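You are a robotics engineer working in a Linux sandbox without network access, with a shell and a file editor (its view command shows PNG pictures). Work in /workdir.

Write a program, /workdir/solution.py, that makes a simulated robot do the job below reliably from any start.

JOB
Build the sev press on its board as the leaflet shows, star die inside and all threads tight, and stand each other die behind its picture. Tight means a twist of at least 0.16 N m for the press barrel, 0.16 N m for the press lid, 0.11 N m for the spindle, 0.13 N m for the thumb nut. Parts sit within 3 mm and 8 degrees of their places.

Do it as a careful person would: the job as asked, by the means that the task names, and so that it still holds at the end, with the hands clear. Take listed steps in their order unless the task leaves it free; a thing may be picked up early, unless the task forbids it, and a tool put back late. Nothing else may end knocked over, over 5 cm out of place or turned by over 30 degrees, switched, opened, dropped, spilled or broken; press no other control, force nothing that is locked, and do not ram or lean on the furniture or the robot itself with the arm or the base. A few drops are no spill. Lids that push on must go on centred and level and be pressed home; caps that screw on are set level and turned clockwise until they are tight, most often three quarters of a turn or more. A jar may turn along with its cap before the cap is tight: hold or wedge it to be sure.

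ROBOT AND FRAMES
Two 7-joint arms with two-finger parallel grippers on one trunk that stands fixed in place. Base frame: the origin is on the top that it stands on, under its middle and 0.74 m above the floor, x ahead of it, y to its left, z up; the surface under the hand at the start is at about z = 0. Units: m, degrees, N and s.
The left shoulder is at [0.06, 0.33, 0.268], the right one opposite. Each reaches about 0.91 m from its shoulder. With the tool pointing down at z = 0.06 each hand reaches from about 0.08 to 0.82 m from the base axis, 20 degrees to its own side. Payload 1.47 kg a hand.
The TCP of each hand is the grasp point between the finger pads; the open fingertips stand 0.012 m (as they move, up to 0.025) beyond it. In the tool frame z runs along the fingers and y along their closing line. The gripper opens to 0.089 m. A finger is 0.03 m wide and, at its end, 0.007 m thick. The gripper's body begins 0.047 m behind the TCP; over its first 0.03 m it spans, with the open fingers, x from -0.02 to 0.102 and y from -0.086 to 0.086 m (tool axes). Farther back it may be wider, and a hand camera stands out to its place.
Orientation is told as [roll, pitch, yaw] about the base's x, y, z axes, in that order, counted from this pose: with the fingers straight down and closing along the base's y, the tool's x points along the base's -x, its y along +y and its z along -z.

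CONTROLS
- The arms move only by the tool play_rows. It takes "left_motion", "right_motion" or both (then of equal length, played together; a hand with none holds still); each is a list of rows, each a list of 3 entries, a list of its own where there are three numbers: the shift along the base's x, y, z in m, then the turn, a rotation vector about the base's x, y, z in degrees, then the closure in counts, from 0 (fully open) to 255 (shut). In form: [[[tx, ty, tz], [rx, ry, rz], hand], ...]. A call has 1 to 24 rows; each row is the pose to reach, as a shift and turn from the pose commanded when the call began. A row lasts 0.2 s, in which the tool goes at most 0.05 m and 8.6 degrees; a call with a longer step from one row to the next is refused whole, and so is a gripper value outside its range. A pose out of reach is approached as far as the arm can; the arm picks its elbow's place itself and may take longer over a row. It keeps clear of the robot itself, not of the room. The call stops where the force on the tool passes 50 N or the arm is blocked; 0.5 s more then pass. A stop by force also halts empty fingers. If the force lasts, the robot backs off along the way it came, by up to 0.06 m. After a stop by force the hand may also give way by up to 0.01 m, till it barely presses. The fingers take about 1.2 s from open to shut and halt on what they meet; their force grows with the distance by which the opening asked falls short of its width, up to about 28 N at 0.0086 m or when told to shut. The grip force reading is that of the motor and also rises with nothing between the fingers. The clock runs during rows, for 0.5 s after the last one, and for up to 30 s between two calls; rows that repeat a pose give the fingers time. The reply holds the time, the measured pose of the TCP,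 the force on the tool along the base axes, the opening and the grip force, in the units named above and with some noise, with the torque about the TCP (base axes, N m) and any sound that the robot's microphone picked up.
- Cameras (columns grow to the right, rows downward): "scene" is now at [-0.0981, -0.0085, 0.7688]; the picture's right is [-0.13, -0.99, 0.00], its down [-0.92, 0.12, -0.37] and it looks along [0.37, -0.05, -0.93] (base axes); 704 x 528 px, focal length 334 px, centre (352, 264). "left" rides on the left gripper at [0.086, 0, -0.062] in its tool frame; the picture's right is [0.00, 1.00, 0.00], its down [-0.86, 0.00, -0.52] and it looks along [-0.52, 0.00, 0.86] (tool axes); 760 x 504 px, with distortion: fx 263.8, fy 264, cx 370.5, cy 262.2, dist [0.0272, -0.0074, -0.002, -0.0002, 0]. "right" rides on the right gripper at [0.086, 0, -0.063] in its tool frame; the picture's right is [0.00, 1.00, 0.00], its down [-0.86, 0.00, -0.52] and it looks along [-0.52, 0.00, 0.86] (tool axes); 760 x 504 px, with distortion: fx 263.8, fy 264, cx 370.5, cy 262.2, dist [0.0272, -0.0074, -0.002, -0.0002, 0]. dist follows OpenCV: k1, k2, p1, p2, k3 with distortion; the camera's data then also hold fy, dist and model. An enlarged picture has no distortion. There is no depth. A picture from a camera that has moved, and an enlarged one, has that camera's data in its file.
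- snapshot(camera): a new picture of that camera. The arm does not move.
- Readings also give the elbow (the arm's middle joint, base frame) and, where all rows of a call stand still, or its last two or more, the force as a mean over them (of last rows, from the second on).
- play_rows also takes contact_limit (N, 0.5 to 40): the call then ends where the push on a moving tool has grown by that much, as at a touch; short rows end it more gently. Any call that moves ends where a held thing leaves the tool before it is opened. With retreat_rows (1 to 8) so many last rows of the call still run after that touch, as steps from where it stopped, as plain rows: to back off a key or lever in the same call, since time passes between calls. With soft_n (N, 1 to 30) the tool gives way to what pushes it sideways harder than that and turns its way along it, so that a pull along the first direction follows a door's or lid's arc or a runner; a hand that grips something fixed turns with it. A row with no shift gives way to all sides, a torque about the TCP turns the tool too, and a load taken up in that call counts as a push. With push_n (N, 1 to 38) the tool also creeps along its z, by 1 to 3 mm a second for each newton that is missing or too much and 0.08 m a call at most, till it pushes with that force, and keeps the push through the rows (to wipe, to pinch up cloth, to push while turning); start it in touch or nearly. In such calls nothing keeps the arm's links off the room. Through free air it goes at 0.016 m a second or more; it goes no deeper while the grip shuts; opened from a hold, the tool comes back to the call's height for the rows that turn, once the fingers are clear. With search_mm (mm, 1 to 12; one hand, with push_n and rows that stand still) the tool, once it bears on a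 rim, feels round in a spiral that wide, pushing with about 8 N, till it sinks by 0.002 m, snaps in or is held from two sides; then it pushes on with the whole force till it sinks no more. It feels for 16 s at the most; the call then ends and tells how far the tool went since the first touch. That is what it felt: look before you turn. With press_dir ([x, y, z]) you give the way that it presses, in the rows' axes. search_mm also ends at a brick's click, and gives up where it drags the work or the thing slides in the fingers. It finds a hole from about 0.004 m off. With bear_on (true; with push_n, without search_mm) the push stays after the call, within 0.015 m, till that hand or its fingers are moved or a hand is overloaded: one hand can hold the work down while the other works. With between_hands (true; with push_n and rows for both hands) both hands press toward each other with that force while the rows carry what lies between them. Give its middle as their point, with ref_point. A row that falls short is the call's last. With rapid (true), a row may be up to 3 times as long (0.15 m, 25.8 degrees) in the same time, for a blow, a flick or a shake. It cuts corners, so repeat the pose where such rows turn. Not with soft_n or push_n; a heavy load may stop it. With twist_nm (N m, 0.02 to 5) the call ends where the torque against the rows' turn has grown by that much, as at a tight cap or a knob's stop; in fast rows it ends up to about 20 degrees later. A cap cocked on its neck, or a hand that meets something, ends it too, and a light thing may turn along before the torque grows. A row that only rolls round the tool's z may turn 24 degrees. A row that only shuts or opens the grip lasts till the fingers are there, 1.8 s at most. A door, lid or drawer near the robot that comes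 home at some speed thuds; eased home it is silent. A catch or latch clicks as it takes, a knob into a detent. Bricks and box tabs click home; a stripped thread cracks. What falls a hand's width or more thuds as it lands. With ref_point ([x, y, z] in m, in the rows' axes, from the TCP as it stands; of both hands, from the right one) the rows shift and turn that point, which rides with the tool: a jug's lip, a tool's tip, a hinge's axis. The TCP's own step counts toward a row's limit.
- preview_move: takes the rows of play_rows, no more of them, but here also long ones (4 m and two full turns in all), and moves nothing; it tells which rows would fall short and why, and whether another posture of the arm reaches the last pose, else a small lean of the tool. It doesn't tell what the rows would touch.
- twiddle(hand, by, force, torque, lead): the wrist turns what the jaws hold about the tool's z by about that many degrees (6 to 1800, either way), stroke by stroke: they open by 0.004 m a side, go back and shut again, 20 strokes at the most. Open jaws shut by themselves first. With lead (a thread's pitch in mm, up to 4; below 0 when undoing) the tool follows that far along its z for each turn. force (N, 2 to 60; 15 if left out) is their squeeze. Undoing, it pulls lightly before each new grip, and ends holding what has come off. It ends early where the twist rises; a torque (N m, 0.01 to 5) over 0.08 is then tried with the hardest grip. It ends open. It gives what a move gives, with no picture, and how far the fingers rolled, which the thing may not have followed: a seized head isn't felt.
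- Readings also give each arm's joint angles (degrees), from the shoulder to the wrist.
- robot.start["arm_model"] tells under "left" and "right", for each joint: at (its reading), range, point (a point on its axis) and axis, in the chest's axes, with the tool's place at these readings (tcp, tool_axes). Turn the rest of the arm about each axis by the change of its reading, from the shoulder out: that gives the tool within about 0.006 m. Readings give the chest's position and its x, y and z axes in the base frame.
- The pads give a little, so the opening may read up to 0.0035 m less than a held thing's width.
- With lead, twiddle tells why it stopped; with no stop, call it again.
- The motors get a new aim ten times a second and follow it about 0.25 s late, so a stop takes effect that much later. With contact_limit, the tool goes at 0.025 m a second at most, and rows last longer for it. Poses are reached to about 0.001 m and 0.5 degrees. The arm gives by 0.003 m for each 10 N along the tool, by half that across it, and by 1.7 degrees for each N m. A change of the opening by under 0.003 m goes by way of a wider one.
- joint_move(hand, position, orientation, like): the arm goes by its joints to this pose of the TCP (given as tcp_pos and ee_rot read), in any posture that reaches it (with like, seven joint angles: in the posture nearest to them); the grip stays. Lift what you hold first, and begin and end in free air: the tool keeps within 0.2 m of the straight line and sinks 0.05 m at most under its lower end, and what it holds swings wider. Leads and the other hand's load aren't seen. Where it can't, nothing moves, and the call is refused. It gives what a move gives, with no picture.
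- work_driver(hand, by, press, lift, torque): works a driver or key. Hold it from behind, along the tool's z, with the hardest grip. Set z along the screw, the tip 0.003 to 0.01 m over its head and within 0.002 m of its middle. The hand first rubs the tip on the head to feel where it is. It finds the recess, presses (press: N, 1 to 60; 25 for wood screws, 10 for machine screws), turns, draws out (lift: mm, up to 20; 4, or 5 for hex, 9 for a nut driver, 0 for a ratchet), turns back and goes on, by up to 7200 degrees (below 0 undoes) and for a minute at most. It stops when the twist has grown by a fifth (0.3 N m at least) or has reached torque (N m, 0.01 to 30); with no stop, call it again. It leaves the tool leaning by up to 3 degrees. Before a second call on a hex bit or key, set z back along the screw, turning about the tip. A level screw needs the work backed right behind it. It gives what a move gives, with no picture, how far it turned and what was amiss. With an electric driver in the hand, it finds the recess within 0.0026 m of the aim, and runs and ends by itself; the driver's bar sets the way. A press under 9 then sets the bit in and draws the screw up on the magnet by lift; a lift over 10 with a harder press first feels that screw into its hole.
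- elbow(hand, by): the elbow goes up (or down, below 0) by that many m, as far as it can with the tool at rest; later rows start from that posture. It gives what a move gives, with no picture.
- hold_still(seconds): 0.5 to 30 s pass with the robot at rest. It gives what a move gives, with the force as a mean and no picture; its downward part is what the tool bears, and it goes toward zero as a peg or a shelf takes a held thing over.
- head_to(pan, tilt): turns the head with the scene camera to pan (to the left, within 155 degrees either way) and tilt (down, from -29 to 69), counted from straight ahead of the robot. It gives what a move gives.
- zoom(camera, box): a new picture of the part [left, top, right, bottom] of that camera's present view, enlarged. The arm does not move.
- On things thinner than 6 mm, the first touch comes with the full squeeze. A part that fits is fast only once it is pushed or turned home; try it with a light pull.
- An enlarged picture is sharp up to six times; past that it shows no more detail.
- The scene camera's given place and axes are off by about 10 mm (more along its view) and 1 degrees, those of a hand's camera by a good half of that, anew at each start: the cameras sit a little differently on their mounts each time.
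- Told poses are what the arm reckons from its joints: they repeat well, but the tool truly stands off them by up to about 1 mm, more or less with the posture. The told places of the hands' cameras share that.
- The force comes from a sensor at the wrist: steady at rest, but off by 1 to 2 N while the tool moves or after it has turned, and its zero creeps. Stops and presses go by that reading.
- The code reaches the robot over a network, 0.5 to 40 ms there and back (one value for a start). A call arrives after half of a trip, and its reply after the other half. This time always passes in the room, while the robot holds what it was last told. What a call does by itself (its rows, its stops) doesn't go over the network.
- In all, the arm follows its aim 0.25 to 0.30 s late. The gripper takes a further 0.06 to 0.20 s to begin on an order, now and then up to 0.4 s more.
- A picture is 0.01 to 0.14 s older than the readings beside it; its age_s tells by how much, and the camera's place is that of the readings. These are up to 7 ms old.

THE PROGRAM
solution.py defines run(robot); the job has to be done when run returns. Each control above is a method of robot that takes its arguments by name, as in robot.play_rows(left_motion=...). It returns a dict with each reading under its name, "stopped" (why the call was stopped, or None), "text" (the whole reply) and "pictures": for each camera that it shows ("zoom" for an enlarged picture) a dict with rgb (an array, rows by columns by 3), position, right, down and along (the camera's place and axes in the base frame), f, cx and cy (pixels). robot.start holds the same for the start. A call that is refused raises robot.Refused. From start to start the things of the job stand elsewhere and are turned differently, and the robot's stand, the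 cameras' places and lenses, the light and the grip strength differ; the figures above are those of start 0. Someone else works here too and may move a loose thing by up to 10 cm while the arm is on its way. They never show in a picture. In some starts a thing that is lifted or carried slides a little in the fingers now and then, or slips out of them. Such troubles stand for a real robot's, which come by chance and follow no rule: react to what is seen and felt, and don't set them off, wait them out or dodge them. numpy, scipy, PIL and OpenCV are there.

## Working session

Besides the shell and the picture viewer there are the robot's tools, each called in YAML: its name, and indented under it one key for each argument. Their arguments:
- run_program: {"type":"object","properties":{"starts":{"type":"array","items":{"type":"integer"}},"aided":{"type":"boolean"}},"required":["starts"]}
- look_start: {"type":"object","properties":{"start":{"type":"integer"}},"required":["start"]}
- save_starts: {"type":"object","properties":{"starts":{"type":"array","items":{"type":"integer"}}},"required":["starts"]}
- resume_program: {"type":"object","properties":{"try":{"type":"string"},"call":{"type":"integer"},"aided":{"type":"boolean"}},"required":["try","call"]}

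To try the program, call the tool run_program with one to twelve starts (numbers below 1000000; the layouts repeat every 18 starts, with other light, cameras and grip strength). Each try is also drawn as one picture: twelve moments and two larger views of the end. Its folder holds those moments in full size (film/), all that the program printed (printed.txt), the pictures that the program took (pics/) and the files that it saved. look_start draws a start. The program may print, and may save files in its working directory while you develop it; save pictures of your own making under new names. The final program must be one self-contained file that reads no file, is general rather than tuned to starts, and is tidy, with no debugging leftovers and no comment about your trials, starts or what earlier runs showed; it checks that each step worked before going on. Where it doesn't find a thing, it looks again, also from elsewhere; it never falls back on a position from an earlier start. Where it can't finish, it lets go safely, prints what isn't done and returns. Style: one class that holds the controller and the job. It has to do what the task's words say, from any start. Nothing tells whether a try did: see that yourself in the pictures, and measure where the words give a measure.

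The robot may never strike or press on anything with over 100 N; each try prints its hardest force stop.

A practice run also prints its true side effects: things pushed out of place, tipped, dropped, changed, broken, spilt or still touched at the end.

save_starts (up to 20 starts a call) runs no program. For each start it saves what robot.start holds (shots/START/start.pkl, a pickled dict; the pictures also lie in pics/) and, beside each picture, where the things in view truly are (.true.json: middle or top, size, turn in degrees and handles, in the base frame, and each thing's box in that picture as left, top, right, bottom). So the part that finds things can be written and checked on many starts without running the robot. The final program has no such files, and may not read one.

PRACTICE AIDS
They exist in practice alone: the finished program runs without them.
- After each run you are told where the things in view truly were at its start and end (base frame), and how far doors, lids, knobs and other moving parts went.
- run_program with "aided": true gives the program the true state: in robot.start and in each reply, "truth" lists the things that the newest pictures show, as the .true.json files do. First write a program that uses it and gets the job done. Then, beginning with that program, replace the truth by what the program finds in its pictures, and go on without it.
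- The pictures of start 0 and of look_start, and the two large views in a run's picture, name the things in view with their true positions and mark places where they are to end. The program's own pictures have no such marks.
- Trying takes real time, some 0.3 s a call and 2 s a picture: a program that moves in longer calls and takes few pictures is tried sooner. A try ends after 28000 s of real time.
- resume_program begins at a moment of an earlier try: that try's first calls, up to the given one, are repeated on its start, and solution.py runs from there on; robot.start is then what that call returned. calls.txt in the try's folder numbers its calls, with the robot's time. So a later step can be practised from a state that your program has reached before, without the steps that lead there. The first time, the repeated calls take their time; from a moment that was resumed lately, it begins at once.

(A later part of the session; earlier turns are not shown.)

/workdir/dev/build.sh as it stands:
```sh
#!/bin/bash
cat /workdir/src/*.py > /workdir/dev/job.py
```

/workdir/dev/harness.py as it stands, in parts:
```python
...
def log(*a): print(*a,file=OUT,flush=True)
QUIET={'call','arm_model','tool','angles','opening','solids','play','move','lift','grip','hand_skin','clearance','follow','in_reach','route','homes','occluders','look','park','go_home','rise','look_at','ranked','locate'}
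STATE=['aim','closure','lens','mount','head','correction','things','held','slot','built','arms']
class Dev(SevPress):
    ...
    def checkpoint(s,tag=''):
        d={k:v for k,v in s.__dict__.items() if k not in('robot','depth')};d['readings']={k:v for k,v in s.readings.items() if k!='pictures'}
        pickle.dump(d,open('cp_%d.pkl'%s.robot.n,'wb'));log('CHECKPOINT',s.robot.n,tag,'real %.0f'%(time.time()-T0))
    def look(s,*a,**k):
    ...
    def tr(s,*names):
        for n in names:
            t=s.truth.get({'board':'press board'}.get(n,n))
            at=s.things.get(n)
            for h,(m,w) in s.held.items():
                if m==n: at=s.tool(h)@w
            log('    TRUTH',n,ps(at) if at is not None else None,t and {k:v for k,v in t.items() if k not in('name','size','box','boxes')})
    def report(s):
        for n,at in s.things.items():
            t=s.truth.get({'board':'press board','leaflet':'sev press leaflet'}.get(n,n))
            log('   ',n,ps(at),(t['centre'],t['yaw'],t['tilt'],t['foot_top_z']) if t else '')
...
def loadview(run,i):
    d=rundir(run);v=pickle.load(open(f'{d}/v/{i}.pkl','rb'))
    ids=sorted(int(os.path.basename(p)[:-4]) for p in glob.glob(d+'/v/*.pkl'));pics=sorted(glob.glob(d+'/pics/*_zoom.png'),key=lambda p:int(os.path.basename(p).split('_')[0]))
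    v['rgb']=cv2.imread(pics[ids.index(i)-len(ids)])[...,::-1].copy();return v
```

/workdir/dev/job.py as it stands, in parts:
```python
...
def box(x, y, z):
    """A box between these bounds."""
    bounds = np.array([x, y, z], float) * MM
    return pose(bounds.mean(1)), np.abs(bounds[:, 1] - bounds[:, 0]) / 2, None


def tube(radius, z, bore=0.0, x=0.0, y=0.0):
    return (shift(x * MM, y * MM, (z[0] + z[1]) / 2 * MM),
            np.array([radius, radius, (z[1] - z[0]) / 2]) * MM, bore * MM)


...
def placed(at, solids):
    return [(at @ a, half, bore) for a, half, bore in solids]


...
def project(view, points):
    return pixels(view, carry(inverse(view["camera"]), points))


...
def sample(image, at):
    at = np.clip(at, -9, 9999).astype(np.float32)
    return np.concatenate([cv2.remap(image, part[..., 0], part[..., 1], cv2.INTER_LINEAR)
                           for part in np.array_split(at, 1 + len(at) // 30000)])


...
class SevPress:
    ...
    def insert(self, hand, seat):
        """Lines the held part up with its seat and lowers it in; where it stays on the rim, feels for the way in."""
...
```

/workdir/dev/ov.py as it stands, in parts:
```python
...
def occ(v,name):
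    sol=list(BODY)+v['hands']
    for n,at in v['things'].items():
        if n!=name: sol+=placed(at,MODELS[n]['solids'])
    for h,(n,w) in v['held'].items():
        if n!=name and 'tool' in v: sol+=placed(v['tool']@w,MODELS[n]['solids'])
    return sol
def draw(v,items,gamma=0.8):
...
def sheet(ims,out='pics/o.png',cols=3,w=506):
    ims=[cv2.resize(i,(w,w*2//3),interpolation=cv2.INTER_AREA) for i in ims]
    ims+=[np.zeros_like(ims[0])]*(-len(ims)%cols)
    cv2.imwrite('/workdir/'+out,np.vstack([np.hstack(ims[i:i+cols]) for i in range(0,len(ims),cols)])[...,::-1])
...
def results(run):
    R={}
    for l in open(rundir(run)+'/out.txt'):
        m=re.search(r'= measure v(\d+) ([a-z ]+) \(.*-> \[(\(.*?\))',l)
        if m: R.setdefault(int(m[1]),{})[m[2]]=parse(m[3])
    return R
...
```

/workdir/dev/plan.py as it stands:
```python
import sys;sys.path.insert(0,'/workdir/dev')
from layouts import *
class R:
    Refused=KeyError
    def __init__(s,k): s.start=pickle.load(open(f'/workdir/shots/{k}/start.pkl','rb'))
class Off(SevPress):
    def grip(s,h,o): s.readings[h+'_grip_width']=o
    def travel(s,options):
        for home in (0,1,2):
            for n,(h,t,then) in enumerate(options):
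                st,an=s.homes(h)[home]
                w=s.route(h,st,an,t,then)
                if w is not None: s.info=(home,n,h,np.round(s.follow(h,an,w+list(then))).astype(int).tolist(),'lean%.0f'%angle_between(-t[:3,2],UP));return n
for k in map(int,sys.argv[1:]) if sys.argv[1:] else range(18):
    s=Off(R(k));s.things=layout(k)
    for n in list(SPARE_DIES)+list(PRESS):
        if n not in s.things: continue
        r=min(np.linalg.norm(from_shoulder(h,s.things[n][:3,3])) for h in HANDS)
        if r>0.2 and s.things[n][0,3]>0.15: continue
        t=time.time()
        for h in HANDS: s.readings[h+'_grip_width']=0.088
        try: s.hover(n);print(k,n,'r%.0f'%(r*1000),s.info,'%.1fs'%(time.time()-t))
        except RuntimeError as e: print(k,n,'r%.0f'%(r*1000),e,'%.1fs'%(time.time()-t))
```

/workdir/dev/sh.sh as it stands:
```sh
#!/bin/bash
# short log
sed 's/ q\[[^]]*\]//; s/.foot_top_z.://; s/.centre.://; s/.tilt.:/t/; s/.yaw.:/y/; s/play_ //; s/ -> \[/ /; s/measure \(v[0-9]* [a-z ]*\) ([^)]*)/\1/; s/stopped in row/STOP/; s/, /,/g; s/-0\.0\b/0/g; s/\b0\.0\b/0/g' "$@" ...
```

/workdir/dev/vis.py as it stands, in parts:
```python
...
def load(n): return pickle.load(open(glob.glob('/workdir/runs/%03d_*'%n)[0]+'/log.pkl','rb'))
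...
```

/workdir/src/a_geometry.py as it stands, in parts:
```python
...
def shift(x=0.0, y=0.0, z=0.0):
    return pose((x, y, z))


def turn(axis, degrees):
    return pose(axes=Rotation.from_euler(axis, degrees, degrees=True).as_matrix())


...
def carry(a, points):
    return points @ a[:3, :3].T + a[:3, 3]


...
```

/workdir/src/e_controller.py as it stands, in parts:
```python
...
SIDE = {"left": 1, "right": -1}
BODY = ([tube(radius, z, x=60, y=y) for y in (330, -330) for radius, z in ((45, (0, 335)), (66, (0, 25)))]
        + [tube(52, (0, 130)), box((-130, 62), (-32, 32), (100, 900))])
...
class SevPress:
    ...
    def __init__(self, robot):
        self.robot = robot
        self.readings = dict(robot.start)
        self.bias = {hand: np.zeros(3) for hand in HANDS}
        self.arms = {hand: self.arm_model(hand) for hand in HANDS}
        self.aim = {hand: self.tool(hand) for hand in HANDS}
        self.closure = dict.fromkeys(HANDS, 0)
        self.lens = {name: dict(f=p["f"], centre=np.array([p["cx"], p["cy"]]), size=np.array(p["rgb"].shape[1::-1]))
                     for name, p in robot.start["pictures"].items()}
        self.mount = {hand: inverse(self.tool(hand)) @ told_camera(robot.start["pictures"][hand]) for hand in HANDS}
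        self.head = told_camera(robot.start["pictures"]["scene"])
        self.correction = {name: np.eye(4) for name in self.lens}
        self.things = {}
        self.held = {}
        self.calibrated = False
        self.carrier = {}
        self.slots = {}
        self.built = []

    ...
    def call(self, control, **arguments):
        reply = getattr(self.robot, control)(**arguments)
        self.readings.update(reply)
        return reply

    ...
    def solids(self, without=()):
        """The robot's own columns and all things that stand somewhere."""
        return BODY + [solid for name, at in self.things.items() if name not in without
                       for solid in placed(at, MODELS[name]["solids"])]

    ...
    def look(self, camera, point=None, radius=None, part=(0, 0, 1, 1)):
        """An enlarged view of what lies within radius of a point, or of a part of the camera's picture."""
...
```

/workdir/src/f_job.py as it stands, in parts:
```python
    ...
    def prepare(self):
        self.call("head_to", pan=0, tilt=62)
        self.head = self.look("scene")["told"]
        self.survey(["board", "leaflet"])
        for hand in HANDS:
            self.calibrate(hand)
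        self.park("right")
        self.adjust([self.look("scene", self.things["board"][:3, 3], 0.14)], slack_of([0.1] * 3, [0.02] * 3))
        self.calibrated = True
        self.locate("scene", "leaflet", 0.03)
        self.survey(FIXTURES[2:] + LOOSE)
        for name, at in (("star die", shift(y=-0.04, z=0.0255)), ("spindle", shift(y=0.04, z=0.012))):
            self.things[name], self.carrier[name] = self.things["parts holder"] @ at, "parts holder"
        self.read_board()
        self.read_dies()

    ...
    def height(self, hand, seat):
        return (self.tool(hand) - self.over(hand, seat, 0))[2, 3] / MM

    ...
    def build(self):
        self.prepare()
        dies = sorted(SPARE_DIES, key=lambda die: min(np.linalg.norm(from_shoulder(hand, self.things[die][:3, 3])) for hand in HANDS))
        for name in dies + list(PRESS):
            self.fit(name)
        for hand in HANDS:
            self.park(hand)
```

View /workdir/runs/018_start5/pics/293_zoom.png

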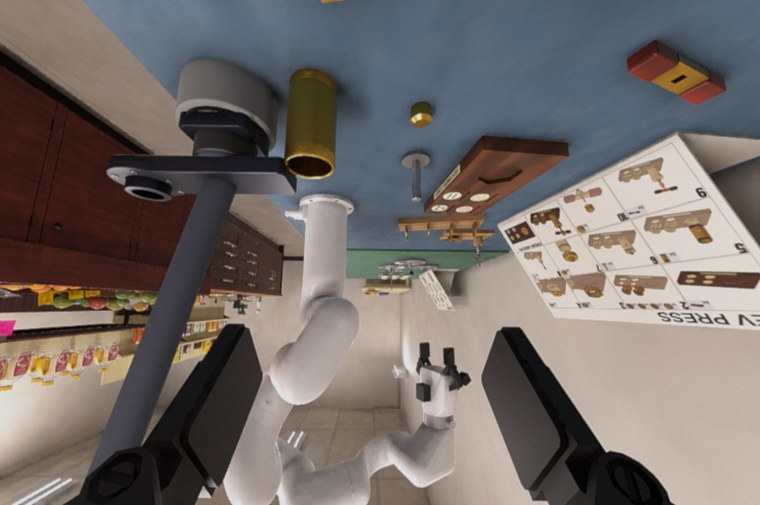

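```bash
cd /workdir; python3 - <<'EOF'
import sys;sys.path.insert(0,'dev')
from harness import *
v=loadview(18,293-1) if not os.path.exists('runs/018_start5/v/293.pkl') else loadview(18,293)
def ray(u,w,y=None,z=None):
    d=v['camera'][:3,:3]@np.r_[(np.array([u,w])-v['centre'])/v['f'],1];o=v['camera'][:3,3]
    t=(y-o[1])/d[1] if y is not None else (z-o[2])/d[2]
    return np.round((o+t*d)*1000)
for n,(u,w,y) in dict(base_bottom=(225,60,.052),base_top=(225,103,.052),plate_front_lo=(284,157,.025),plate_front_hi=(286,171,.025),plate_front_far=(297,194,-.025),plate_back=(108,165,0),pole_lo_a=(203,178,0),pole_lo_b=(235,187,0),pole_hi_a=(90,470,0),pole_hi_b=(135,460,0),base_l=(177,95,0),base_r=(278,110,0),barrel_top=(309,165,.016)).items(): print(n,ray(u,w,y))
st=pickle.load(open('shots/5/start.pkl','rb'));print([ (k,st[k]) for k in st if 'head' in k], st['pictures']['scene']['position'])
for k in range(0,18,3):
    st=pickle.load(open(f'shots/{k}/start.pkl','rb'));print([ st[k] for k in st if 'head' in k], st['pictures']['scene']['position'])
v=pickle.load(open('runs/013_start15/v/2.pkl','rb'));print(v['told'][:3,3])
EOF
```

```text
Traceback (most recent call last):
  File "<stdin>", line 3, in <module>
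  File "/workdir/dev/harness.py", line 91, in loadview
    d=rundir(run);v=pickle.load(open(f'{d}/v/{i}.pkl','rb'))
                                ~~~~^^^^^^^^^^^^^^^^^^^^^^^
FileNotFoundError: [Errno 2] No such file or directory: '/workdir/runs/018_start5/v/292.pkl'
```

```bash
cd /workdir; ls runs/018_start5/v; python3 - <<'EOF'
import sys;sys.path.insert(0,'dev')
from harness import *
v=pickle.load(open(glob.glob('runs/018_start5/v/*.pkl')[0],'rb'))
def ray(u,w,y=None,z=None):
    d=v['camera'][:3,:3]@np.r_[(np.array([u,w])-v['centre'])/v['f'],1];o=v['camera'][:3,3]
    t=(y-o[1])/d[1] if y is not None else (z-o[2])/d[2]
    return np.round((o+t*d)*1000)
for n,(u,w,y) in dict(base_bottom=(225,60,.052),base_top=(225,103,.052),plate_front_lo=(284,157,.025),plate_front_hi=(286,171,.025),plate_front_far=(297,194,-.025),plate_back=(108,165,0),pole_lo_a=(203,178,0),pole_lo_b=(235,187,0),pole_hi_a=(90,470,0),pole_hi_b=(135,460,0),base_l=(177,95,0),base_r=(278,110,0),barrel_top=(309,165,.016)).items(): print(n,ray(u,w,y))
for k in range(0,18,3):
    st=pickle.load(open(f'shots/{k}/start.pkl','rb'));print([ st[k] for k in st if 'head' in k], st['pictures']['scene']['position'])
v=pickle.load(open('runs/013_start15/v/2.pkl','rb'));print(v['told'][:3,3])
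EOF
```

```text
8.pkl
base_bottom [20. 52. -0.]
base_top [24. 52. 47.]
plate_front_lo [73. 25. 87.]
plate_front_hi [ 76.  25. 103.]
plate_front_far [ 74. -25. 107.]
plate_back [-133.    0.   82.]
pole_lo_a [-24.   0.  98.]
pole_lo_b [ 12.   0. 109.]
pole_hi_a [-103.    0.  392.]
pole_hi_b [-62.   0. 383.]
base_l [-65.   0.  -6.]
base_r [55.  0. 14.]
barrel_top [97. 16. 91.]
[[-7.7, 68.1]] [-0.0981 -0.0085  0.7688]
[[-9.1, 64.3]] [-0.0928 -0.0107  0.7731]
[[9.2, 63.6]] [-0.0918  0.0111  0.774 ]
[[8.7, 60.6]] [-0.0874  0.0111  0.7778]
[[2.2, 61.0]] [-0.0872  0.0028  0.7772]
[[12.9, 59.4]] [-0.0868  0.0168  0.7793]
[-0.0885  0.0001  0.7759]
```

```bash
cd /workdir
python3 - <<'EOF'
p='src/e_controller.py';s=open(p).read()
a=s.index('BODY = (');b=s.index('LOOSE =')
s=s[:a]+'''COLUMNS = [tube(radius, z, x=60, y=y) for y in (330, -330) for radius, z in ((45, (0, 335)), (66, (0, 25)))]
MAST = [tube(58, (0, 47)), box((-133, 72), (-25, 25), (85, 107)), *placed(shift(x=0.022) @ turn("y", -15), [tube(22, (100, 800))])]
'''+s[b:]
s=s.replace('''        return BODY + [solid''','''        return self.body + [solid''')
s=s.replace('''        self.things = {}
''','''        self.body = COLUMNS + placed(turn("z", robot.start["head pan, tilt"][0]), MAST)
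        self.things = {}
''')
open(p,'w').write(s)
p='src/f_job.py';s=open(p).read()
s=s.replace('''        self.call("head_to", pan=0, tilt=62)
        self.head = self.look("scene")["told"]
''','')
open(p,'w').write(s)
p='dev/ov.py';s=open(p).read()
s=s.replace("sol=list(BODY)+","sol=COLUMNS+MAST+")
open(p,'w').write(s)
p='dev/plan.py';s=open(p).read()
s=s.replace("if r>0.2 and s.things[n][0,3]>0.15: continue","if r>0.2 and s.things[n][0,3]>0.15: del s.things[n];continue")
s+="        del s.things[n]\n"
open(p,'w').write(s)
p='dev/harness.py';s=open(p).read()
s=s.replace("'ranked','locate'}","'ranked','locate','grips','place','riders','grasps','headroom','seats','over','height','twist','steer','views_of','travel'}")
open(p,'w').write(s)
EOF
dev/build.sh; python3 dev/plan.py | grep -v "(0, [01],"
cat > dev/full.py <<'EOF'
import sys; sys.path.insert(0,'/workdir/dev')
from harness import *
class Full(Dev):
    def tell_patterns(s,*a):
        r=Dev.tell_patterns(s,*a);log(np.round(s.scores,2).tolist());return r
    def prepare(s):
        Dev.prepare(s);s.report();s.checkpoint('prepared')
    def take(s,name):
        h=Dev.take(s,name);s.tr(name);return h
    def insert(s,hand,seat):
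        n=s.held[hand][0];s.tr(n);Dev.insert(s,hand,seat);log('    height',round(s.height(hand,seat),1));s.tr(n)
    def fit(s,name):
        Dev.fit(s,name);s.tr(name,'board');s.checkpoint(name)
@guarded
def run(robot):
    s=Full(robot)
    try: s.build()
    except Exception:
        log(traceback.format_exc());print(traceback.format_exc()[-200:]);s.checkpoint('failed')
        s.call('hold_still',seconds=1.5)
        for c in ('left','right','scene'): s.look(c)
        s.tr(*s.truth)
EOF
cp dev/full.py solution.py
```

```text
0 three hole die r182 (1, 2, 'right', [64, -9, -52, 157, 165, -29, -64], 'lean0') 1.0s
3 three hole die r182 (1, 1, 'right', [67, -12, -58, 158, 160, -30, -68], 'lean0') 1.0s
3 star die r186 (0, 2, 'right', [-3, -87, -79, 179, -79, 87, -162], 'lean0') 0.6s
4 thumb nut r144 (1, 7, 'left', [68, -17, -55, 167, 148, -26, -70], 'lean0') 4.3s
6 star die r138 (1, 7, 'right', [64, -21, -47, 168, 149, -30, -67], 'lean0') 3.4s
6 press lid r175 (1, 9, 'left', [51, -11, -82, 161, 152, -24, -18], 'lean0') 5.0s
7 star die r185 (1, 8, 'right', [69, -17, -72, 159, 147, -31, -65], 'lean0') 4.1s
9 star die r178 (1, 12, 'right', [65, -8, -55, 158, 166, -27, -64], 'lean0') 3.3s
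10 three hole die r184 (1, 2, 'right', [62, -7, -46, 156, 169, -29, -61], 'lean0') 0.7s
13 coarse die r149 (1, 2, 'right', [58, -15, -35, 164, 163, -29, -48], 'lean0') 0.7s
17 thumb nut r175 (1, 7, 'left', [77, -10, -73, 160, 157, -25, -72], 'lean0') 4.6s
```

run_program:
  starts: [0,5,6,8]
  aided: true

```text
start 0: the program ran to its end; ended at 113 s after 81 calls; force stops 0; side effects: none; picture: runs/019_start0/film.png
truly, at the start (base frame, m): press board middle [0.193, -0.095, 0.012], turned -89.0 degrees; die ring middle [0.334, 0.004, 0.01], turned -114.0 degrees; fine die middle [0.301, -0.31, 0.029], turned -90.0 degrees; coarse die middle [0.181, -0.31, 0.029], turned -90.0 degrees; ribbon die middle [0.361, -0.311, 0.029], turned -90.0 degrees; three hole die middle [0.241, -0.31, 0.029], turned -90.0 degrees; star die middle [0.261, -0.462, 0.026], turned -81.0 degrees; piston middle [0.417, 0.103, 0.037], turned 88.0 degrees; cross handle middle [0.134, 0.084, 0.008], turned 19.0 degrees; press barrel middle [0.285, 0.353, 0.048], turned 51.0 degrees; press lid middle [0.037, 0.183, 0.014], turned 149.0 degrees; spindle middle [0.34, -0.449, 0.062], turned -81.0 degrees; thumb nut middle [0.258, 0.127, 0.01], turned -106.0 degrees; sev press leaflet middle [0.524, -0.153, 0.133], turned -93.0 degrees; die holder middle [0.271, -0.31, 0.009], turned -90.0 degrees; parts holder middle [0.301, -0.455, 0.02], turned -81.0 degrees
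truly, at the end (base frame, m): press board middle [0.193, -0.095, 0.012], turned -89.0 degrees; die ring middle [0.334, 0.004, 0.01], turned -114.0 degrees; fine die middle [0.301, -0.31, 0.029], turned -90.0 degrees; coarse die middle [0.181, -0.31, 0.029], turned -90.0 degrees; ribbon die middle [0.361, -0.311, 0.029], turned -90.0 degrees; three hole die middle [0.241, -0.31, 0.029], turned -90.0 degrees; star die middle [0.261, -0.462, 0.026], turned -81.0 degrees; piston middle [0.417, 0.103, 0.037], turned 88.0 degrees; cross handle middle [0.134, 0.084, 0.008], turned 19.0 degrees; press barrel middle [0.285, 0.353, 0.048], turned 51.0 degrees; press lid middle [0.037, 0.183, 0.014], turned 149.0 degrees; spindle middle [0.34, -0.449, 0.062], turned -81.0 degrees; thumb nut middle [0.258, 0.127, 0.01], turned -106.0 degrees; parts holder middle [0.301, -0.455, 0.02], turned -81.0 degrees; die holder middle [0.271, -0.31, 0.009], turned -90.0 degrees; sev press leaflet middle [0.524, -0.153, 0.133], turned -93.0 degrees
y: r=f(s,*a,**k)
           ~^^^^^^^^^^
  File "/workdir/dev/job.py", line 985, in calibrate
    raise RuntimeError(f"can't calibrate the {hand} camera")
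RuntimeError: can't calibrate the left camera

start 5: the program ran to its end; ended at 109 s after 74 calls; force stops 0; side effects: none; picture: runs/019_start5/film.png
truly, at the start (base frame, m): press board middle [0.365, -0.197, 0.012], turned -96.0 degrees; die ring middle [0.137, 0.146, 0.01], turned -53.0 degrees; fine die middle [0.383, -0.43, 0.029], turned -77.0 degrees; coarse die middle [0.266, -0.456, 0.029], turned -77.0 degrees; ribbon die middle [0.442, -0.416, 0.029], turned -77.0 degrees; three hole die middle [0.325, -0.443, 0.029], turned -77.0 degrees; star die middle [0.435, -0.569, 0.026], turned -91.0 degrees; piston middle [0.233, -0.121, 0.037], turned -57.0 degrees; cross handle middle [0.464, 0.046, 0.008], turned 161.0 degrees; press barrel middle [0.097, 0.016, 0.048], turned -48.0 degrees; press lid middle [0.323, 0.153, 0.014], turned 74.0 degrees; spindle middle [0.515, -0.57, 0.062], turned -91.0 degrees; thumb nut middle [0.22, -0.014, 0.01], turned 161.0 degrees; sev press leaflet middle [0.646, -0.267, 0.133], turned -96.0 degrees; die holder middle [0.354, -0.436, 0.009], turned -77.0 degrees; parts holder middle [0.475, -0.57, 0.02], turned -91.0 degrees
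truly, at the end (base frame, m): press board middle [0.365, -0.197, 0.012], turned -96.0 degrees; die ring middle [0.137, 0.146, 0.01], turned -53.0 degrees; fine die middle [0.383, -0.43, 0.029], turned -77.0 degrees; coarse die middle [0.266, -0.456, 0.029], turned -77.0 degrees; ribbon die middle [0.442, -0.416, 0.029], turned -77.0 degrees; three hole die middle [0.325, -0.443, 0.029], turned -77.0 degrees; star die middle [0.435, -0.569, 0.026], turned -91.0 degrees; piston middle [0.233, -0.121, 0.037], turned -57.0 degrees; cross handle middle [0.464, 0.046, 0.008], turned 161.0 degrees; press barrel middle [0.097, 0.016, 0.048], turned -48.0 degrees; press lid middle [0.323, 0.153, 0.014], turned 74.0 degrees; spindle middle [0.515, -0.57, 0.062], turned -91.0 degrees; thumb nut middle [0.22, -0.014, 0.01], turned 161.0 degrees; die holder middle [0.354, -0.436, 0.009], turned -77.0 degrees; sev press leaflet middle [0.646, -0.267, 0.133], turned -96.0 degrees; header post middle [0.363, 0.69, 0.099], turned -90.0 degrees
*a,**k)
           ~^^^^^^^^^^
  File "/workdir/dev/job.py", line 1026, in read_board
    raise RuntimeError("can't read the pictures on the board")
RuntimeError: can't read the pictures on the board

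start 6: the program ran to its end; ended at 121 s after 77 calls; force stops 0; side effects: none; picture: runs/019_start6/film.png
truly, at the start (base frame, m): press board middle [0.218, -0.03, 0.012], turned -93.0 degrees; die ring middle [0.378, 0.315, 0.01], turned 5.0 degrees; fine die middle [0.318, -0.218, 0.029], turned -88.0 degrees; coarse die middle [0.198, -0.222, 0.029], turned -88.0 degrees; ribbon die middle [0.378, -0.216, 0.029], turned -88.0 degrees; three hole die middle [0.258, -0.22, 0.029], turned -88.0 degrees; star die middle [0.199, -0.329, 0.026], turned -97.0 degrees; piston middle [0.354, -0.042, 0.037], turned 77.0 degrees; cross handle middle [0.366, 0.192, 0.008], turned -134.0 degrees; press barrel middle [0.167, 0.222, 0.048], turned 13.0 degrees; press lid middle [0.189, 0.448, 0.014], turned -103.0 degrees; spindle middle [0.278, -0.338, 0.062], turned -97.0 degrees; thumb nut middle [0.189, 0.289, 0.01], turned -9.0 degrees; sev press leaflet middle [0.541, -0.137, 0.133], turned -97.0 degrees; die holder middle [0.288, -0.219, 0.009], turned -88.0 degrees; parts holder middle [0.238, -0.333, 0.02], turned -97.0 degrees
truly, at the end (base frame, m): press board middle [0.218, -0.03, 0.012], turned -93.0 degrees; die ring middle [0.378, 0.315, 0.01], turned 5.0 degrees; fine die middle [0.318, -0.218, 0.029], turned -88.0 degrees; coarse die middle [0.198, -0.222, 0.029], turned -88.0 degrees; ribbon die middle [0.378, -0.216, 0.029], turned -88.0 degrees; three hole die middle [0.258, -0.22, 0.029], turned -88.0 degrees; star die middle [0.199, -0.329, 0.026], turned -97.0 degrees; piston middle [0.354, -0.042, 0.037], turned 77.0 degrees; cross handle middle [0.366, 0.192, 0.008], turned -134.0 degrees; press barrel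 middle [0.167, 0.222, 0.048], turned 13.0 degrees; press lid middle [0.189, 0.448, 0.014], turned -103.0 degrees; spindle middle [0.278, -0.338, 0.062], turned -97.0 degrees; thumb nut middle [0.189, 0.289, 0.01], turned -9.0 degrees; parts holder middle [0.238, -0.333, 0.02], turned -97.0 degrees; die holder middle [0.288, -0.219, 0.009], turned -88.0 degrees
: r=f(s,*a,**k)
           ~^^^^^^^^^^
  File "/workdir/dev/job.py", line 985, in calibrate
    raise RuntimeError(f"can't calibrate the {hand} camera")
RuntimeError: can't calibrate the right camera

start 8: the program ran to its end; ended at 91 s after 59 calls; force stops 0; side effects: none; picture: runs/019_start8/film.png
truly, at the start (base frame, m): press board middle [0.344, -0.026, 0.012], turned 98.0 degrees; die ring middle [0.12, 0.198, 0.01], turned 42.0 degrees; fine die middle [0.395, -0.236, 0.029], turned -76.0 degrees; coarse die middle [0.279, -0.265, 0.029], turned -76.0 degrees; ribbon die middle [0.453, -0.222, 0.029], turned -76.0 degrees; three hole die middle [0.337, -0.25, 0.029], turned -76.0 degrees; star die middle [0.294, -0.379, 0.026], turned -104.0 degrees; piston middle [0.191, -0.111, 0.037], turned 64.0 degrees; cross handle middle [0.205, 0.117, 0.008], turned 95.0 degrees; press barrel middle [0.481, -0.052, 0.048], turned -67.0 degrees; press lid middle [0.361, 0.187, 0.014], turned -92.0 degrees; spindle middle [0.372, -0.399, 0.062], turned -104.0 degrees; thumb nut middle [0.479, 0.34, 0.01], turned -167.0 degrees; die holder middle [0.366, -0.243, 0.009], turned -76.0 degrees; parts holder middle [0.333, -0.389, 0.02], turned -104.0 degrees; sev press leaflet middle [0.648, 0.042, 0.133], turned -96.0 degrees
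truly, at the end (base frame, m): press board middle [0.344, -0.026, 0.012], turned 98.0 degrees; die ring middle [0.12, 0.198, 0.01], turned 42.0 degrees; fine die middle [0.395, -0.236, 0.029], turned -76.0 degrees; coarse die middle [0.279, -0.265, 0.029], turned -76.0 degrees; ribbon die middle [0.453, -0.222, 0.029], turned -76.0 degrees; three hole die middle [0.337, -0.25, 0.029], turned -76.0 degrees; star die middle [0.294, -0.379, 0.026], turned -104.0 degrees; piston middle [0.191, -0.111, 0.037], turned 64.0 degrees; cross handle middle [0.205, 0.117, 0.008], turned 95.0 degrees; press barrel middle [0.481, -0.052, 0.048], turned -67.0 degrees; press lid middle [0.361, 0.187, 0.014], turned -92.0 degrees; spindle middle [0.372, -0.399, 0.062], turned -104.0 degrees; thumb nut middle [0.479, 0.34, 0.01], turned -167.0 degrees; parts holder middle [0.333, -0.389, 0.02], turned -104.0 degrees; die holder middle [0.366, -0.243, 0.009], turned -76.0 degrees
n g
    try: r=f(s,*a,**k)
           ~^^^^^^^^^^
  File "/workdir/dev/job.py", line 935, in survey
    raise RuntimeError("can't find the " + ", ".join(missing))
RuntimeError: can't find the leaflet
```

```bash
cd /workdir; for d in runs/019_*; do echo == $d; grep 'CHECKPOINT\|Error\|^real' $d/out.txt | tr '\n' ';' | sed 's/CHECKPOINT//g'; echo; ls -l --time-style=full-iso $d/v | sed -n '2p' | cut -c30-70; done
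```

```text
== runs/019_start0
    raise RuntimeError(f"can't calibrate the {hand} camera");RuntimeError: can't calibrate the left camera; 77 failed real 134;real 140;
 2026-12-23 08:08:07.740842522 +0000 15.p
== runs/019_start5
    raise RuntimeError("can't read the pictures on the board");RuntimeError: can't read the pictures on the board; 70 failed real 116;real 120;
2 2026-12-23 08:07:26.669508479 +0000 10.
== runs/019_start6
    raise RuntimeError(f"can't calibrate the {hand} camera");RuntimeError: can't calibrate the right camera; 73 failed real 124;real 130;
 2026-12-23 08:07:28.608291667 +0000 10.p
== runs/019_start8
    raise RuntimeError("can't find the " + ", ".join(missing));RuntimeError: can't find the leaflet; 55 failed real 90;real 93;
 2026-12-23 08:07:27.675392769 +0000 10.p
```

```bash
cd /workdir; for k in 0 6; do echo == $k; W=180 dev/sh.sh runs/019_start$k/out.txt | grep -v TRUTH | head -34; done
```

```text
== 0
> build
 > prepare
  > survey [board leaflet]
  #2 t3.7 joint l  p[339.6,460.5,350.1] r[0.2,0.1,-154.8] F[-0.1,0.3,0.5] Tz-0.04 w88.8/0.1
  #4 t4.9 r3  p[426.8,-344.8,350.3] r[0,0,0.1] F[0.5,-0.5,-0.1] Tz0.0 w88.8/0.1
  #5 t8.8 joint r  p[340.0,-459.9,349.8] r[0,0.1,154.9] F[-0.3,-1.4,-0.7] Tz0.0 w88.8/0.1
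      detect v6 board [0.5226 (192.8 -94.5 0 y-89.1 t0.0,0)]
      detect v7 board [0.852 (192.8 -94.7 0 y-89.1 t0.1,0.1)]
      detect v7 leaflet [0.9274 (530.3 -150.3 0 y-93.0 t0.1,-0.3)]
   = search [v6 v7 v8 v9] [board leaflet] -> None
   = search [v6 v7 v8 v9] [] -> None
  > calibrate left
  #10 preview left hand would fall short: row 4,5,6 (row 4: the arm would meet the robot's body; short by 0.025 m and 52.0 degrees; another posture of the arm reaches the last pose
  #11 preview left hand would fall short: row 4,5,6 (row 4: the arm would meet the robot's body; short by 0.01 m and 22.0 degrees; another posture of the arm reaches the last pose)
  #12 preview left hand would fall short: row 5,6 (row 5: the arm would meet the other arm; short by 0.066 m and 0 degrees; no clear posture reaches the last pose from here; it doe
  #14 t30.3 l24  p[163.7,-68.1,193.7] r[-0.1,-0.1,-42.8] F[0.07,0.1,0.24] Tz0.0 w88.8/0
  #16 preview left hand would fall short: row 4 (row 4: the arm would meet the robot's body; short by 0.009 m and 148.0 degrees; another posture of the arm reaches the last pose)
  #17 preview left hand would fall short: row 4 (row 4: the arm would meet the robot's body; short by 0.007 m and 119.0 degrees; another posture of the arm reaches the last pose)
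  #18 preview left hand would fall short: row 4 (row 4: the arm would meet the robot's body; short by 0.011 m and 175.0 degrees; another posture of the arm reaches the last pose)
  #19 preview left hand would fall short: row 3,4 (row 3: the arm would meet the robot's body; short by 0.008 m and 156.0 degrees; no clear posture reaches the last pose from here;
  #21 t35.8 l23  p[232.6,-104.0,193.6] r[-0.3,0,167.1] F[-0.22,0.37,0.37] Tz-0.03 w88.8/0.1
  #24 t38.6 l11  p[220.6,-65.8,194.1] r[0,-0.1,-132.9] F[-0.35,0.43,0.28] Tz-0.02 w88.8/0.1
    = v15 board (194.9 -92.0 2.4 y-88.2 t0.2,-1.7) 0.4673]
    = v15 board (195.5 -93.6 1.8 y-88.1 t-0.6,-2.6) 0.4869]
    = v22 board (194.0 -91.0 1.4 y-88.3 t-0.9,0.5) 0.3758]
    = v22 board (195.0 -90.7 2.9 y-88.4 t-1.7,0.2) 0.3885]
    = v25 board (194.5 -93.1 1.1 y-89.1 t-1.8,-0.5) 0.4164]
    = v25 board (191.7 -96.4 -3.5 y-89.1 t-1.9,-0.6) 0.5279]
   = adjust [v15 v22 v25] .. -> False
   > survey [board]
  #27 t41.3 l5  p[220.4,-65.8,350.3] r[0.1,-0.1,-132.9] F[-0.2,0.4,0.3] Tz-0.03 w88.8/0.1
  #28 t43.8 joint l  p[340.0,460.5,349.5] r[-0.1,0,-154.9] F[-0.1,0.6,0.5] Tz-0.02 w88.8/0.1
      detect v29 board [0.5205 (192.8 -94.6 0 y-89.0 t0.0,0)]
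      detect v30 board [0.8532 (192.8 -94.7 0 y-89.1 t0.1,0.1)]
== 6
> build
 > prepare
  > survey [board leaflet]
  #2 t0.9 l1  p[375.2,113.2,349.8] r[0,0,0] F[0.5,0.1,0.3] Tz-0.01 w88.8/0
  #3 t4.3 joint l  p[339.4,460.6,350.2] r[0.2,0.1,-155.0] F[0.5,-1.6,3.7] Tz-0.02 w88.8/0
  #5 t5.3 r2  p[453.4,-291.0,349.8] r[0.1,0,-0.1] F[-0.2,0.3,-0.3] Tz0.0 w88.8/0
  #6 t9.1 joint r  p[340.1,-460.2,349.4] r[-0.1,0,154.7] F[6.0,1.9,3.8] Tz-0.02 w88.8/0.1
      detect v7 board [0.7744 (219.3 -19.1 0 y-92.6 t0.1,0)]
      detect v8 board [0.7951 (219.3 -19.0 0 y-92.6 t0.1,0)]
      detect v8 leaflet [0.8467 (549.2 -122.1 0 y-96.8 t0.2,0)]
   = search [v7 v8 v9 v10] [board leaflet] -> None
   = search [v7 v8 v9 v10] [] -> None
  > calibrate left
  #11 preview left hand would fall short: row 4,5,6 (row 4: the arm would meet the robot's body; short by 0.019 m and 47.0 degrees; another posture of the arm reaches the last pose
  #12 preview left hand would fall short: row 4,5,6 (row 4: the arm would meet the robot's body; short by 0.006 m and 16.0 degrees; another posture of the arm reaches the last pose
  #14 t29.5 l24  p[196.4,-52.2,199.7] r[0.1,-0.3,54.4] F[0.6,-0.5,1.2] Tz-0.01 w88.8/0.2
  #15 t30.8 l4  p[196.7,-52.1,193.6] r[0,-0.2,54.5] F[0.21,-0.48,1.74] Tz-0.01 w88.8/0.1
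  #18 t33.7 l11  p[236.8,-55.8,193.6] r[-0.1,-0.2,114.6] F[0.88,-1.17,3.06] Tz-0.01 w88.8/0.1
  #21 t37.3 l15  p[256.3,-3.0,193.6] r[-0.2,-0.1,-155.5] F[0.85,-1.06,3.64] Tz-0.02 w88.8/0.1
    = v16 board (214.4 -32.6 6.9 y-94.2 t0.1,-0.3) 1]
    = v16 board (214.4 -32.6 6.9 y-94.2 t0.1,-0.3) 1]
    = v19 board (218.5 -33.6 7.0 y-94.2 t0.3,-0.3) 1]
    = v19 board (218.5 -33.6 7.0 y-94.2 t0.3,-0.3) 1]
    = v22 board (221.7 -28.3 7.6 y-94.2 t0.3,0.2) 0.9968]
    = v22 board (221.7 -28.3 7.6 y-94.2 t0.3,0.2) 1]
   = adjust [v16 v19 v22] .. -> True
  > calibrate right
  #24 t39.9 l5  p[256.4,-2.2,350.0] r[-0.1,0,-155.5] F[0.8,-1.6,3.6] Tz-0.02 w88.8/0
  #25 t42.1 joint l  p[339.3,460.5,350.4] r[0,0.1,-155.1] F[0.9,-1.6,3.3] Tz-0.01 w88.8/0
  #27 t46.7 r20  p[252.8,-48.1,194.6] r[0,0.1,152.6] F[6.31,1.93,4.2] Tz-0.02 w88.8/0
  #30 t50.4 r15  p[236.3,6.2,194.8] r[0.2,-0.1,-117.5] F[5.55,1.54,3.71] Tz-0.02 w88.8/0.1
  #33 t54.0 r15  p[182.3,-10.4,194.7] r[0.2,-0.1,-27.3] F[1.56,0.34,0.99] Tz-0.01 w88.8/0.1
    = v28 board (224.3 -25.5 2.5 y-94.0 t-1.4,0.2) 0.2994]
    = v28 board (225.8 -25.8 4.8 y-94.0 t-3.1,-0.1) 0.3439]
```

```bash
cd /workdir; W=180 dev/sh.sh runs/019_start5/out.txt | sed -n '/> read_board/,/Trace/p'; W=180 dev/sh.sh runs/019_start8/out.txt | grep -v 'TRUTH\|#' | head -20
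```

```text
  > read_board
  #46 t78.3 l1  p[250.2,119.7,350.3] r[0.1,0.1,180.0] F[-1.8,-3.1,2.9] Tz-0.08 w88.8/0
  #47 t79.6 joint l  p[339.4,461.6,350.1] r[0,-0.2,-155.1] F[-1.6,-3.4,2.9] Tz-0.09 w88.8/0.1
  #49 t83.4 r16  p[365.0,-196.9,190.3] r[-0.1,-0.1,173.6] F[0.16,0.09,-0.15] Tz0.06 w88.8/0
   = v50 board (365.1 -196.1 -0.1 y-96.4 t0.0,0) 1]
   > tell_patterns v51 [(377.2 -222.6 23.9 y-96.4 t0.0,0) (369.8 -289.2 23.9 y-96.4 t0.0,0) (320.5 -216.3 23.9 y-96.4 t0.0,0) (313.1 -282.9 23.9 y-96.4 t0.0,0)] 0.675
[[0.07,0.19,0.11,0.13],[0.04,0.52,0.06,0.07],[0.04,0.06,0.72,0.08],[0.02,0.02,0.1,0.59]]
  #53 t87.3 r15  p[365.5,-196.6,190.2] r[0.1,0.1,-96.3] F[-0.05,0.2,-0.11] Tz0.05 w88.8/0
   = v54 board (365.2 -196.2 0 y-96.3 t0.0,0) 1]
   > tell_patterns v55 [(377.3 -222.7 24.0 y-96.3 t0.0,0) (369.9 -289.3 24.0 y-96.3 t0.0,0) (320.6 -216.4 24.0 y-96.3 t0.0,0) (313.2 -283.0 24.0 y-96.3 t0.0,0)] 0.675
[[0.08,0.19,0.1,0.12],[0.05,0.61,0.05,0.06],[0,0.03,0.62,0.04],[0.03,0.04,0.05,0.62]]
  #57 t93.0 r24  p[365.5,-196.9,190.4] r[0,-0.1,83.7] F[-0.1,-0.3,0.1] Tz0.05 w88.8/0.1
  #58 t94.2 r3  p[365.5,-196.9,190.4] r[0,-0.1,83.9] F[0.03,-0.06,-0.04] Tz0.05 w88.8/0.1
   = v59 board (365.1 -195.6 0.2 y-96.3 t0.0,0) 1]
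   > tell_patterns v60 [(377.2 -222.1 24.2 y-96.3 t0.0,0) (369.8 -288.7 24.2 y-96.3 t0.0,0) (320.5 -215.8 24.2 y-96.3 t0.0,0) (313.1 -282.4 24.2 y-96.3 t0.0,0)] 0.675
[[0.08,0.21,0.1,0.12],[0.05,0.51,0.07,0.06],[0.01,0.04,0.69,0.06],[0.03,0.02,0.09,0.54]]
  #61 preview right hand would fall short: row 3,4 (row 3: the arm would meet the robot's body; short by 0 m and 56.0 degrees; another posture of the arm reaches the last pose)
  #63 t96.2 r5  p[365.3,-196.3,350.4] r[-0.2,-0.2,83.9] F[-0.1,0.3,-0.3] Tz0.04 w88.8/0.1
  #64 t98.8 joint r  p[339.8,-460.2,349.9] r[-0.2,-0.1,154.9] F[0,0.2,-0.2] Tz0.07 w88.8/0.2
  #65 preview left hand would fall short: row 4,5,6 (row 4: joint 7 at its end (1 is at the shoulder); short by 0.016 m and 30.0 degrees; another posture of the arm reaches the las
  #67 t104.3 r24  p[364.7,-207.3,350.4] r[0.3,0.1,-14.5] F[0,0.3,-0.1] Tz0.01 w88.8/0.1
  #68 t106.7 r9  p[365.0,-196.4,190.3] r[0.2,0.2,-6.2] F[0.01,0.24,-0.07] Tz0.01 w88.8/0
   = v69 board (365.1 -195.5 -0.4 y-96.3 t0.0,0) 0.9745]
   > tell_patterns v70 [(377.1 -222.0 23.6 y-96.3 t0.0,0) (369.8 -288.6 23.6 y-96.3 t0.0,0) (320.5 -215.8 23.6 y-96.3 t0.0,0) (313.1 -282.4 23.6 y-96.3 t0.0,0)] 0.675
[[0.09,0.2,0.11,0.13],[0.04,0.61,0.08,0.05],[0,0.03,0.63,0.03],[0.03,0.02,0.06,0.57]]
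Traceback (most recent call last):
> build
 > prepare
  > survey [board leaflet]
      detect v7 board [0.8718 (345.4 -26.1 0 y98.6 t0.4,0.2)]
      detect v8 board [0.8686 (345.5 -26.1 0 y98.6 t0.4,0.2)]
   = search [v7 v8 v9 v10] [board leaflet] -> None
   = search [v7 v8 v9 v10] [leaflet] -> None
   = search [v13] [leaflet] -> None
   = search [v19] [leaflet] -> None
   = search [v25] [leaflet] -> None
   = search [v31] [leaflet] -> None
   = search [v37] [leaflet] -> None
   = search [v43] [leaflet] -> None
   = search [v49] [leaflet] -> None
   = search [v55] [leaflet] -> None
Traceback (most recent call last):
  File "solution.py",line 17,in run
    try: s.build()
         ~~~~~~~^^
  File "/workdir/dev/harness.py",line 70,in g
```

```bash
cd /workdir; cat > /tmp/a.py <<'EOF'
import sys;sys.path.insert(0,'/workdir/dev')
from ov import *
R=results((19,0));R6=results((19,6))
ims=[draw(loadview((19,0),15),R[15].items()),draw(loadview((19,0),22),R[22].items()),draw(loadview((19,6),28),R6[28].items())]
ims+=[draw(loadview((19,5),51),[]),draw(loadview((19,8),7),[]),draw(loadview((19,8),8),[])]
sheet(ims)
EOF
python3 /tmp/a.py
```

```text
(no output)
```

View /workdir/pics/o.png

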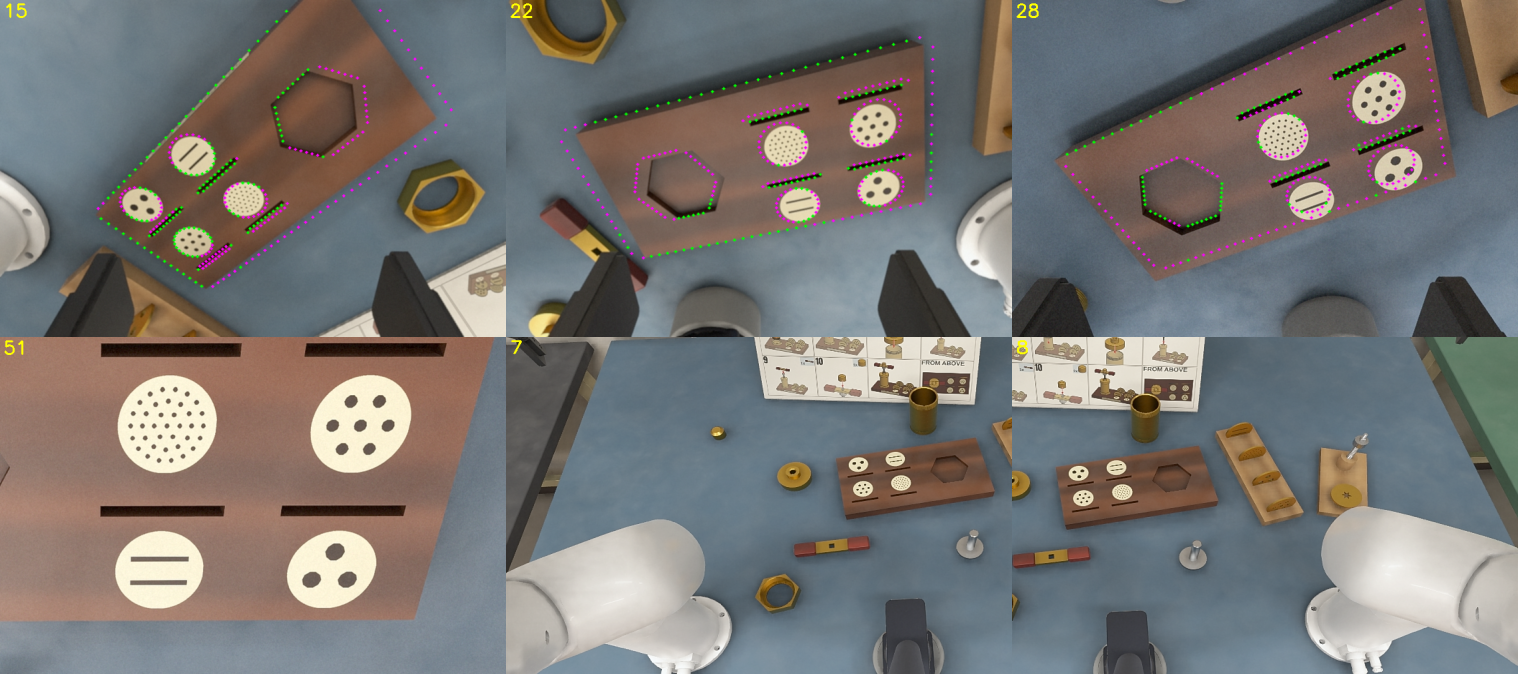

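```bash
cd /workdir; cat > /tmp/a.py <<'EOF'
import sys;sys.path.insert(0,'/workdir/dev')
from ov import *
v=loadview((19,5),51);b=v['things']['board']
for (x,y) in PICTURES[:1]:
    g=np.arange(-18,18,0.05);X,Y=np.meshgrid(g,g)
    P=carry(b,np.dstack([X+x,Y+y,np.full_like(X,24)])*MM)
    im=sample(v['rgb'].astype(np.float32),project(v,P)).mean(2)
    m=((im<im[np.hypot(X,Y)<15].max()*0.75)&(np.hypot(X,Y)<16)).astype(np.uint8)
    n,l,st,c=cv2.connectedComponentsWithStats(m);c=c[1:]*0.05-18;c-=c.mean(0);c/=0.675
    r=np.hypot(*c.T);a=np.degrees(np.arctan2(c[:,1],c[:,0]))
    o=np.lexsort((a,np.round(r/1.5)));print(len(c),np.sqrt(st[1:,4].mean()/np.pi)*0.05/0.675);print([(round(r[i],1),round(a[i])) for i in o].__repr__().replace('np.float64',''))
EOF
python3 /tmp/a.py
```

```text
37 1.3053108747382445
[((0.0), 132), ((6.6), -180), ((6.6), -120), ((6.6), -60), ((6.6), 0), ((6.6), 60), ((6.6), 120), ((12.6), -150), ((12.6), -120), ((12.6), -90), ((12.6), -60), ((12.6), -30), ((12.6), 0), ((12.6), 30), ((12.6), 60), ((12.6), 90), ((12.6), 120), ((12.6), 150), ((12.6), 180), ((18.6), -160), ((18.6), -140), ((18.6), -120), ((18.6), -100), ((18.6), -80), ((18.6), -60), ((18.6), -40), ((18.6), -20), ((18.6), 0), ((18.6), 20), ((18.6), 40), ((18.6), 60), ((18.6), 80), ((18.6), 100), ((18.6), 120), ((18.6), 140), ((18.6), 160), ((18.6), 180)]
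```

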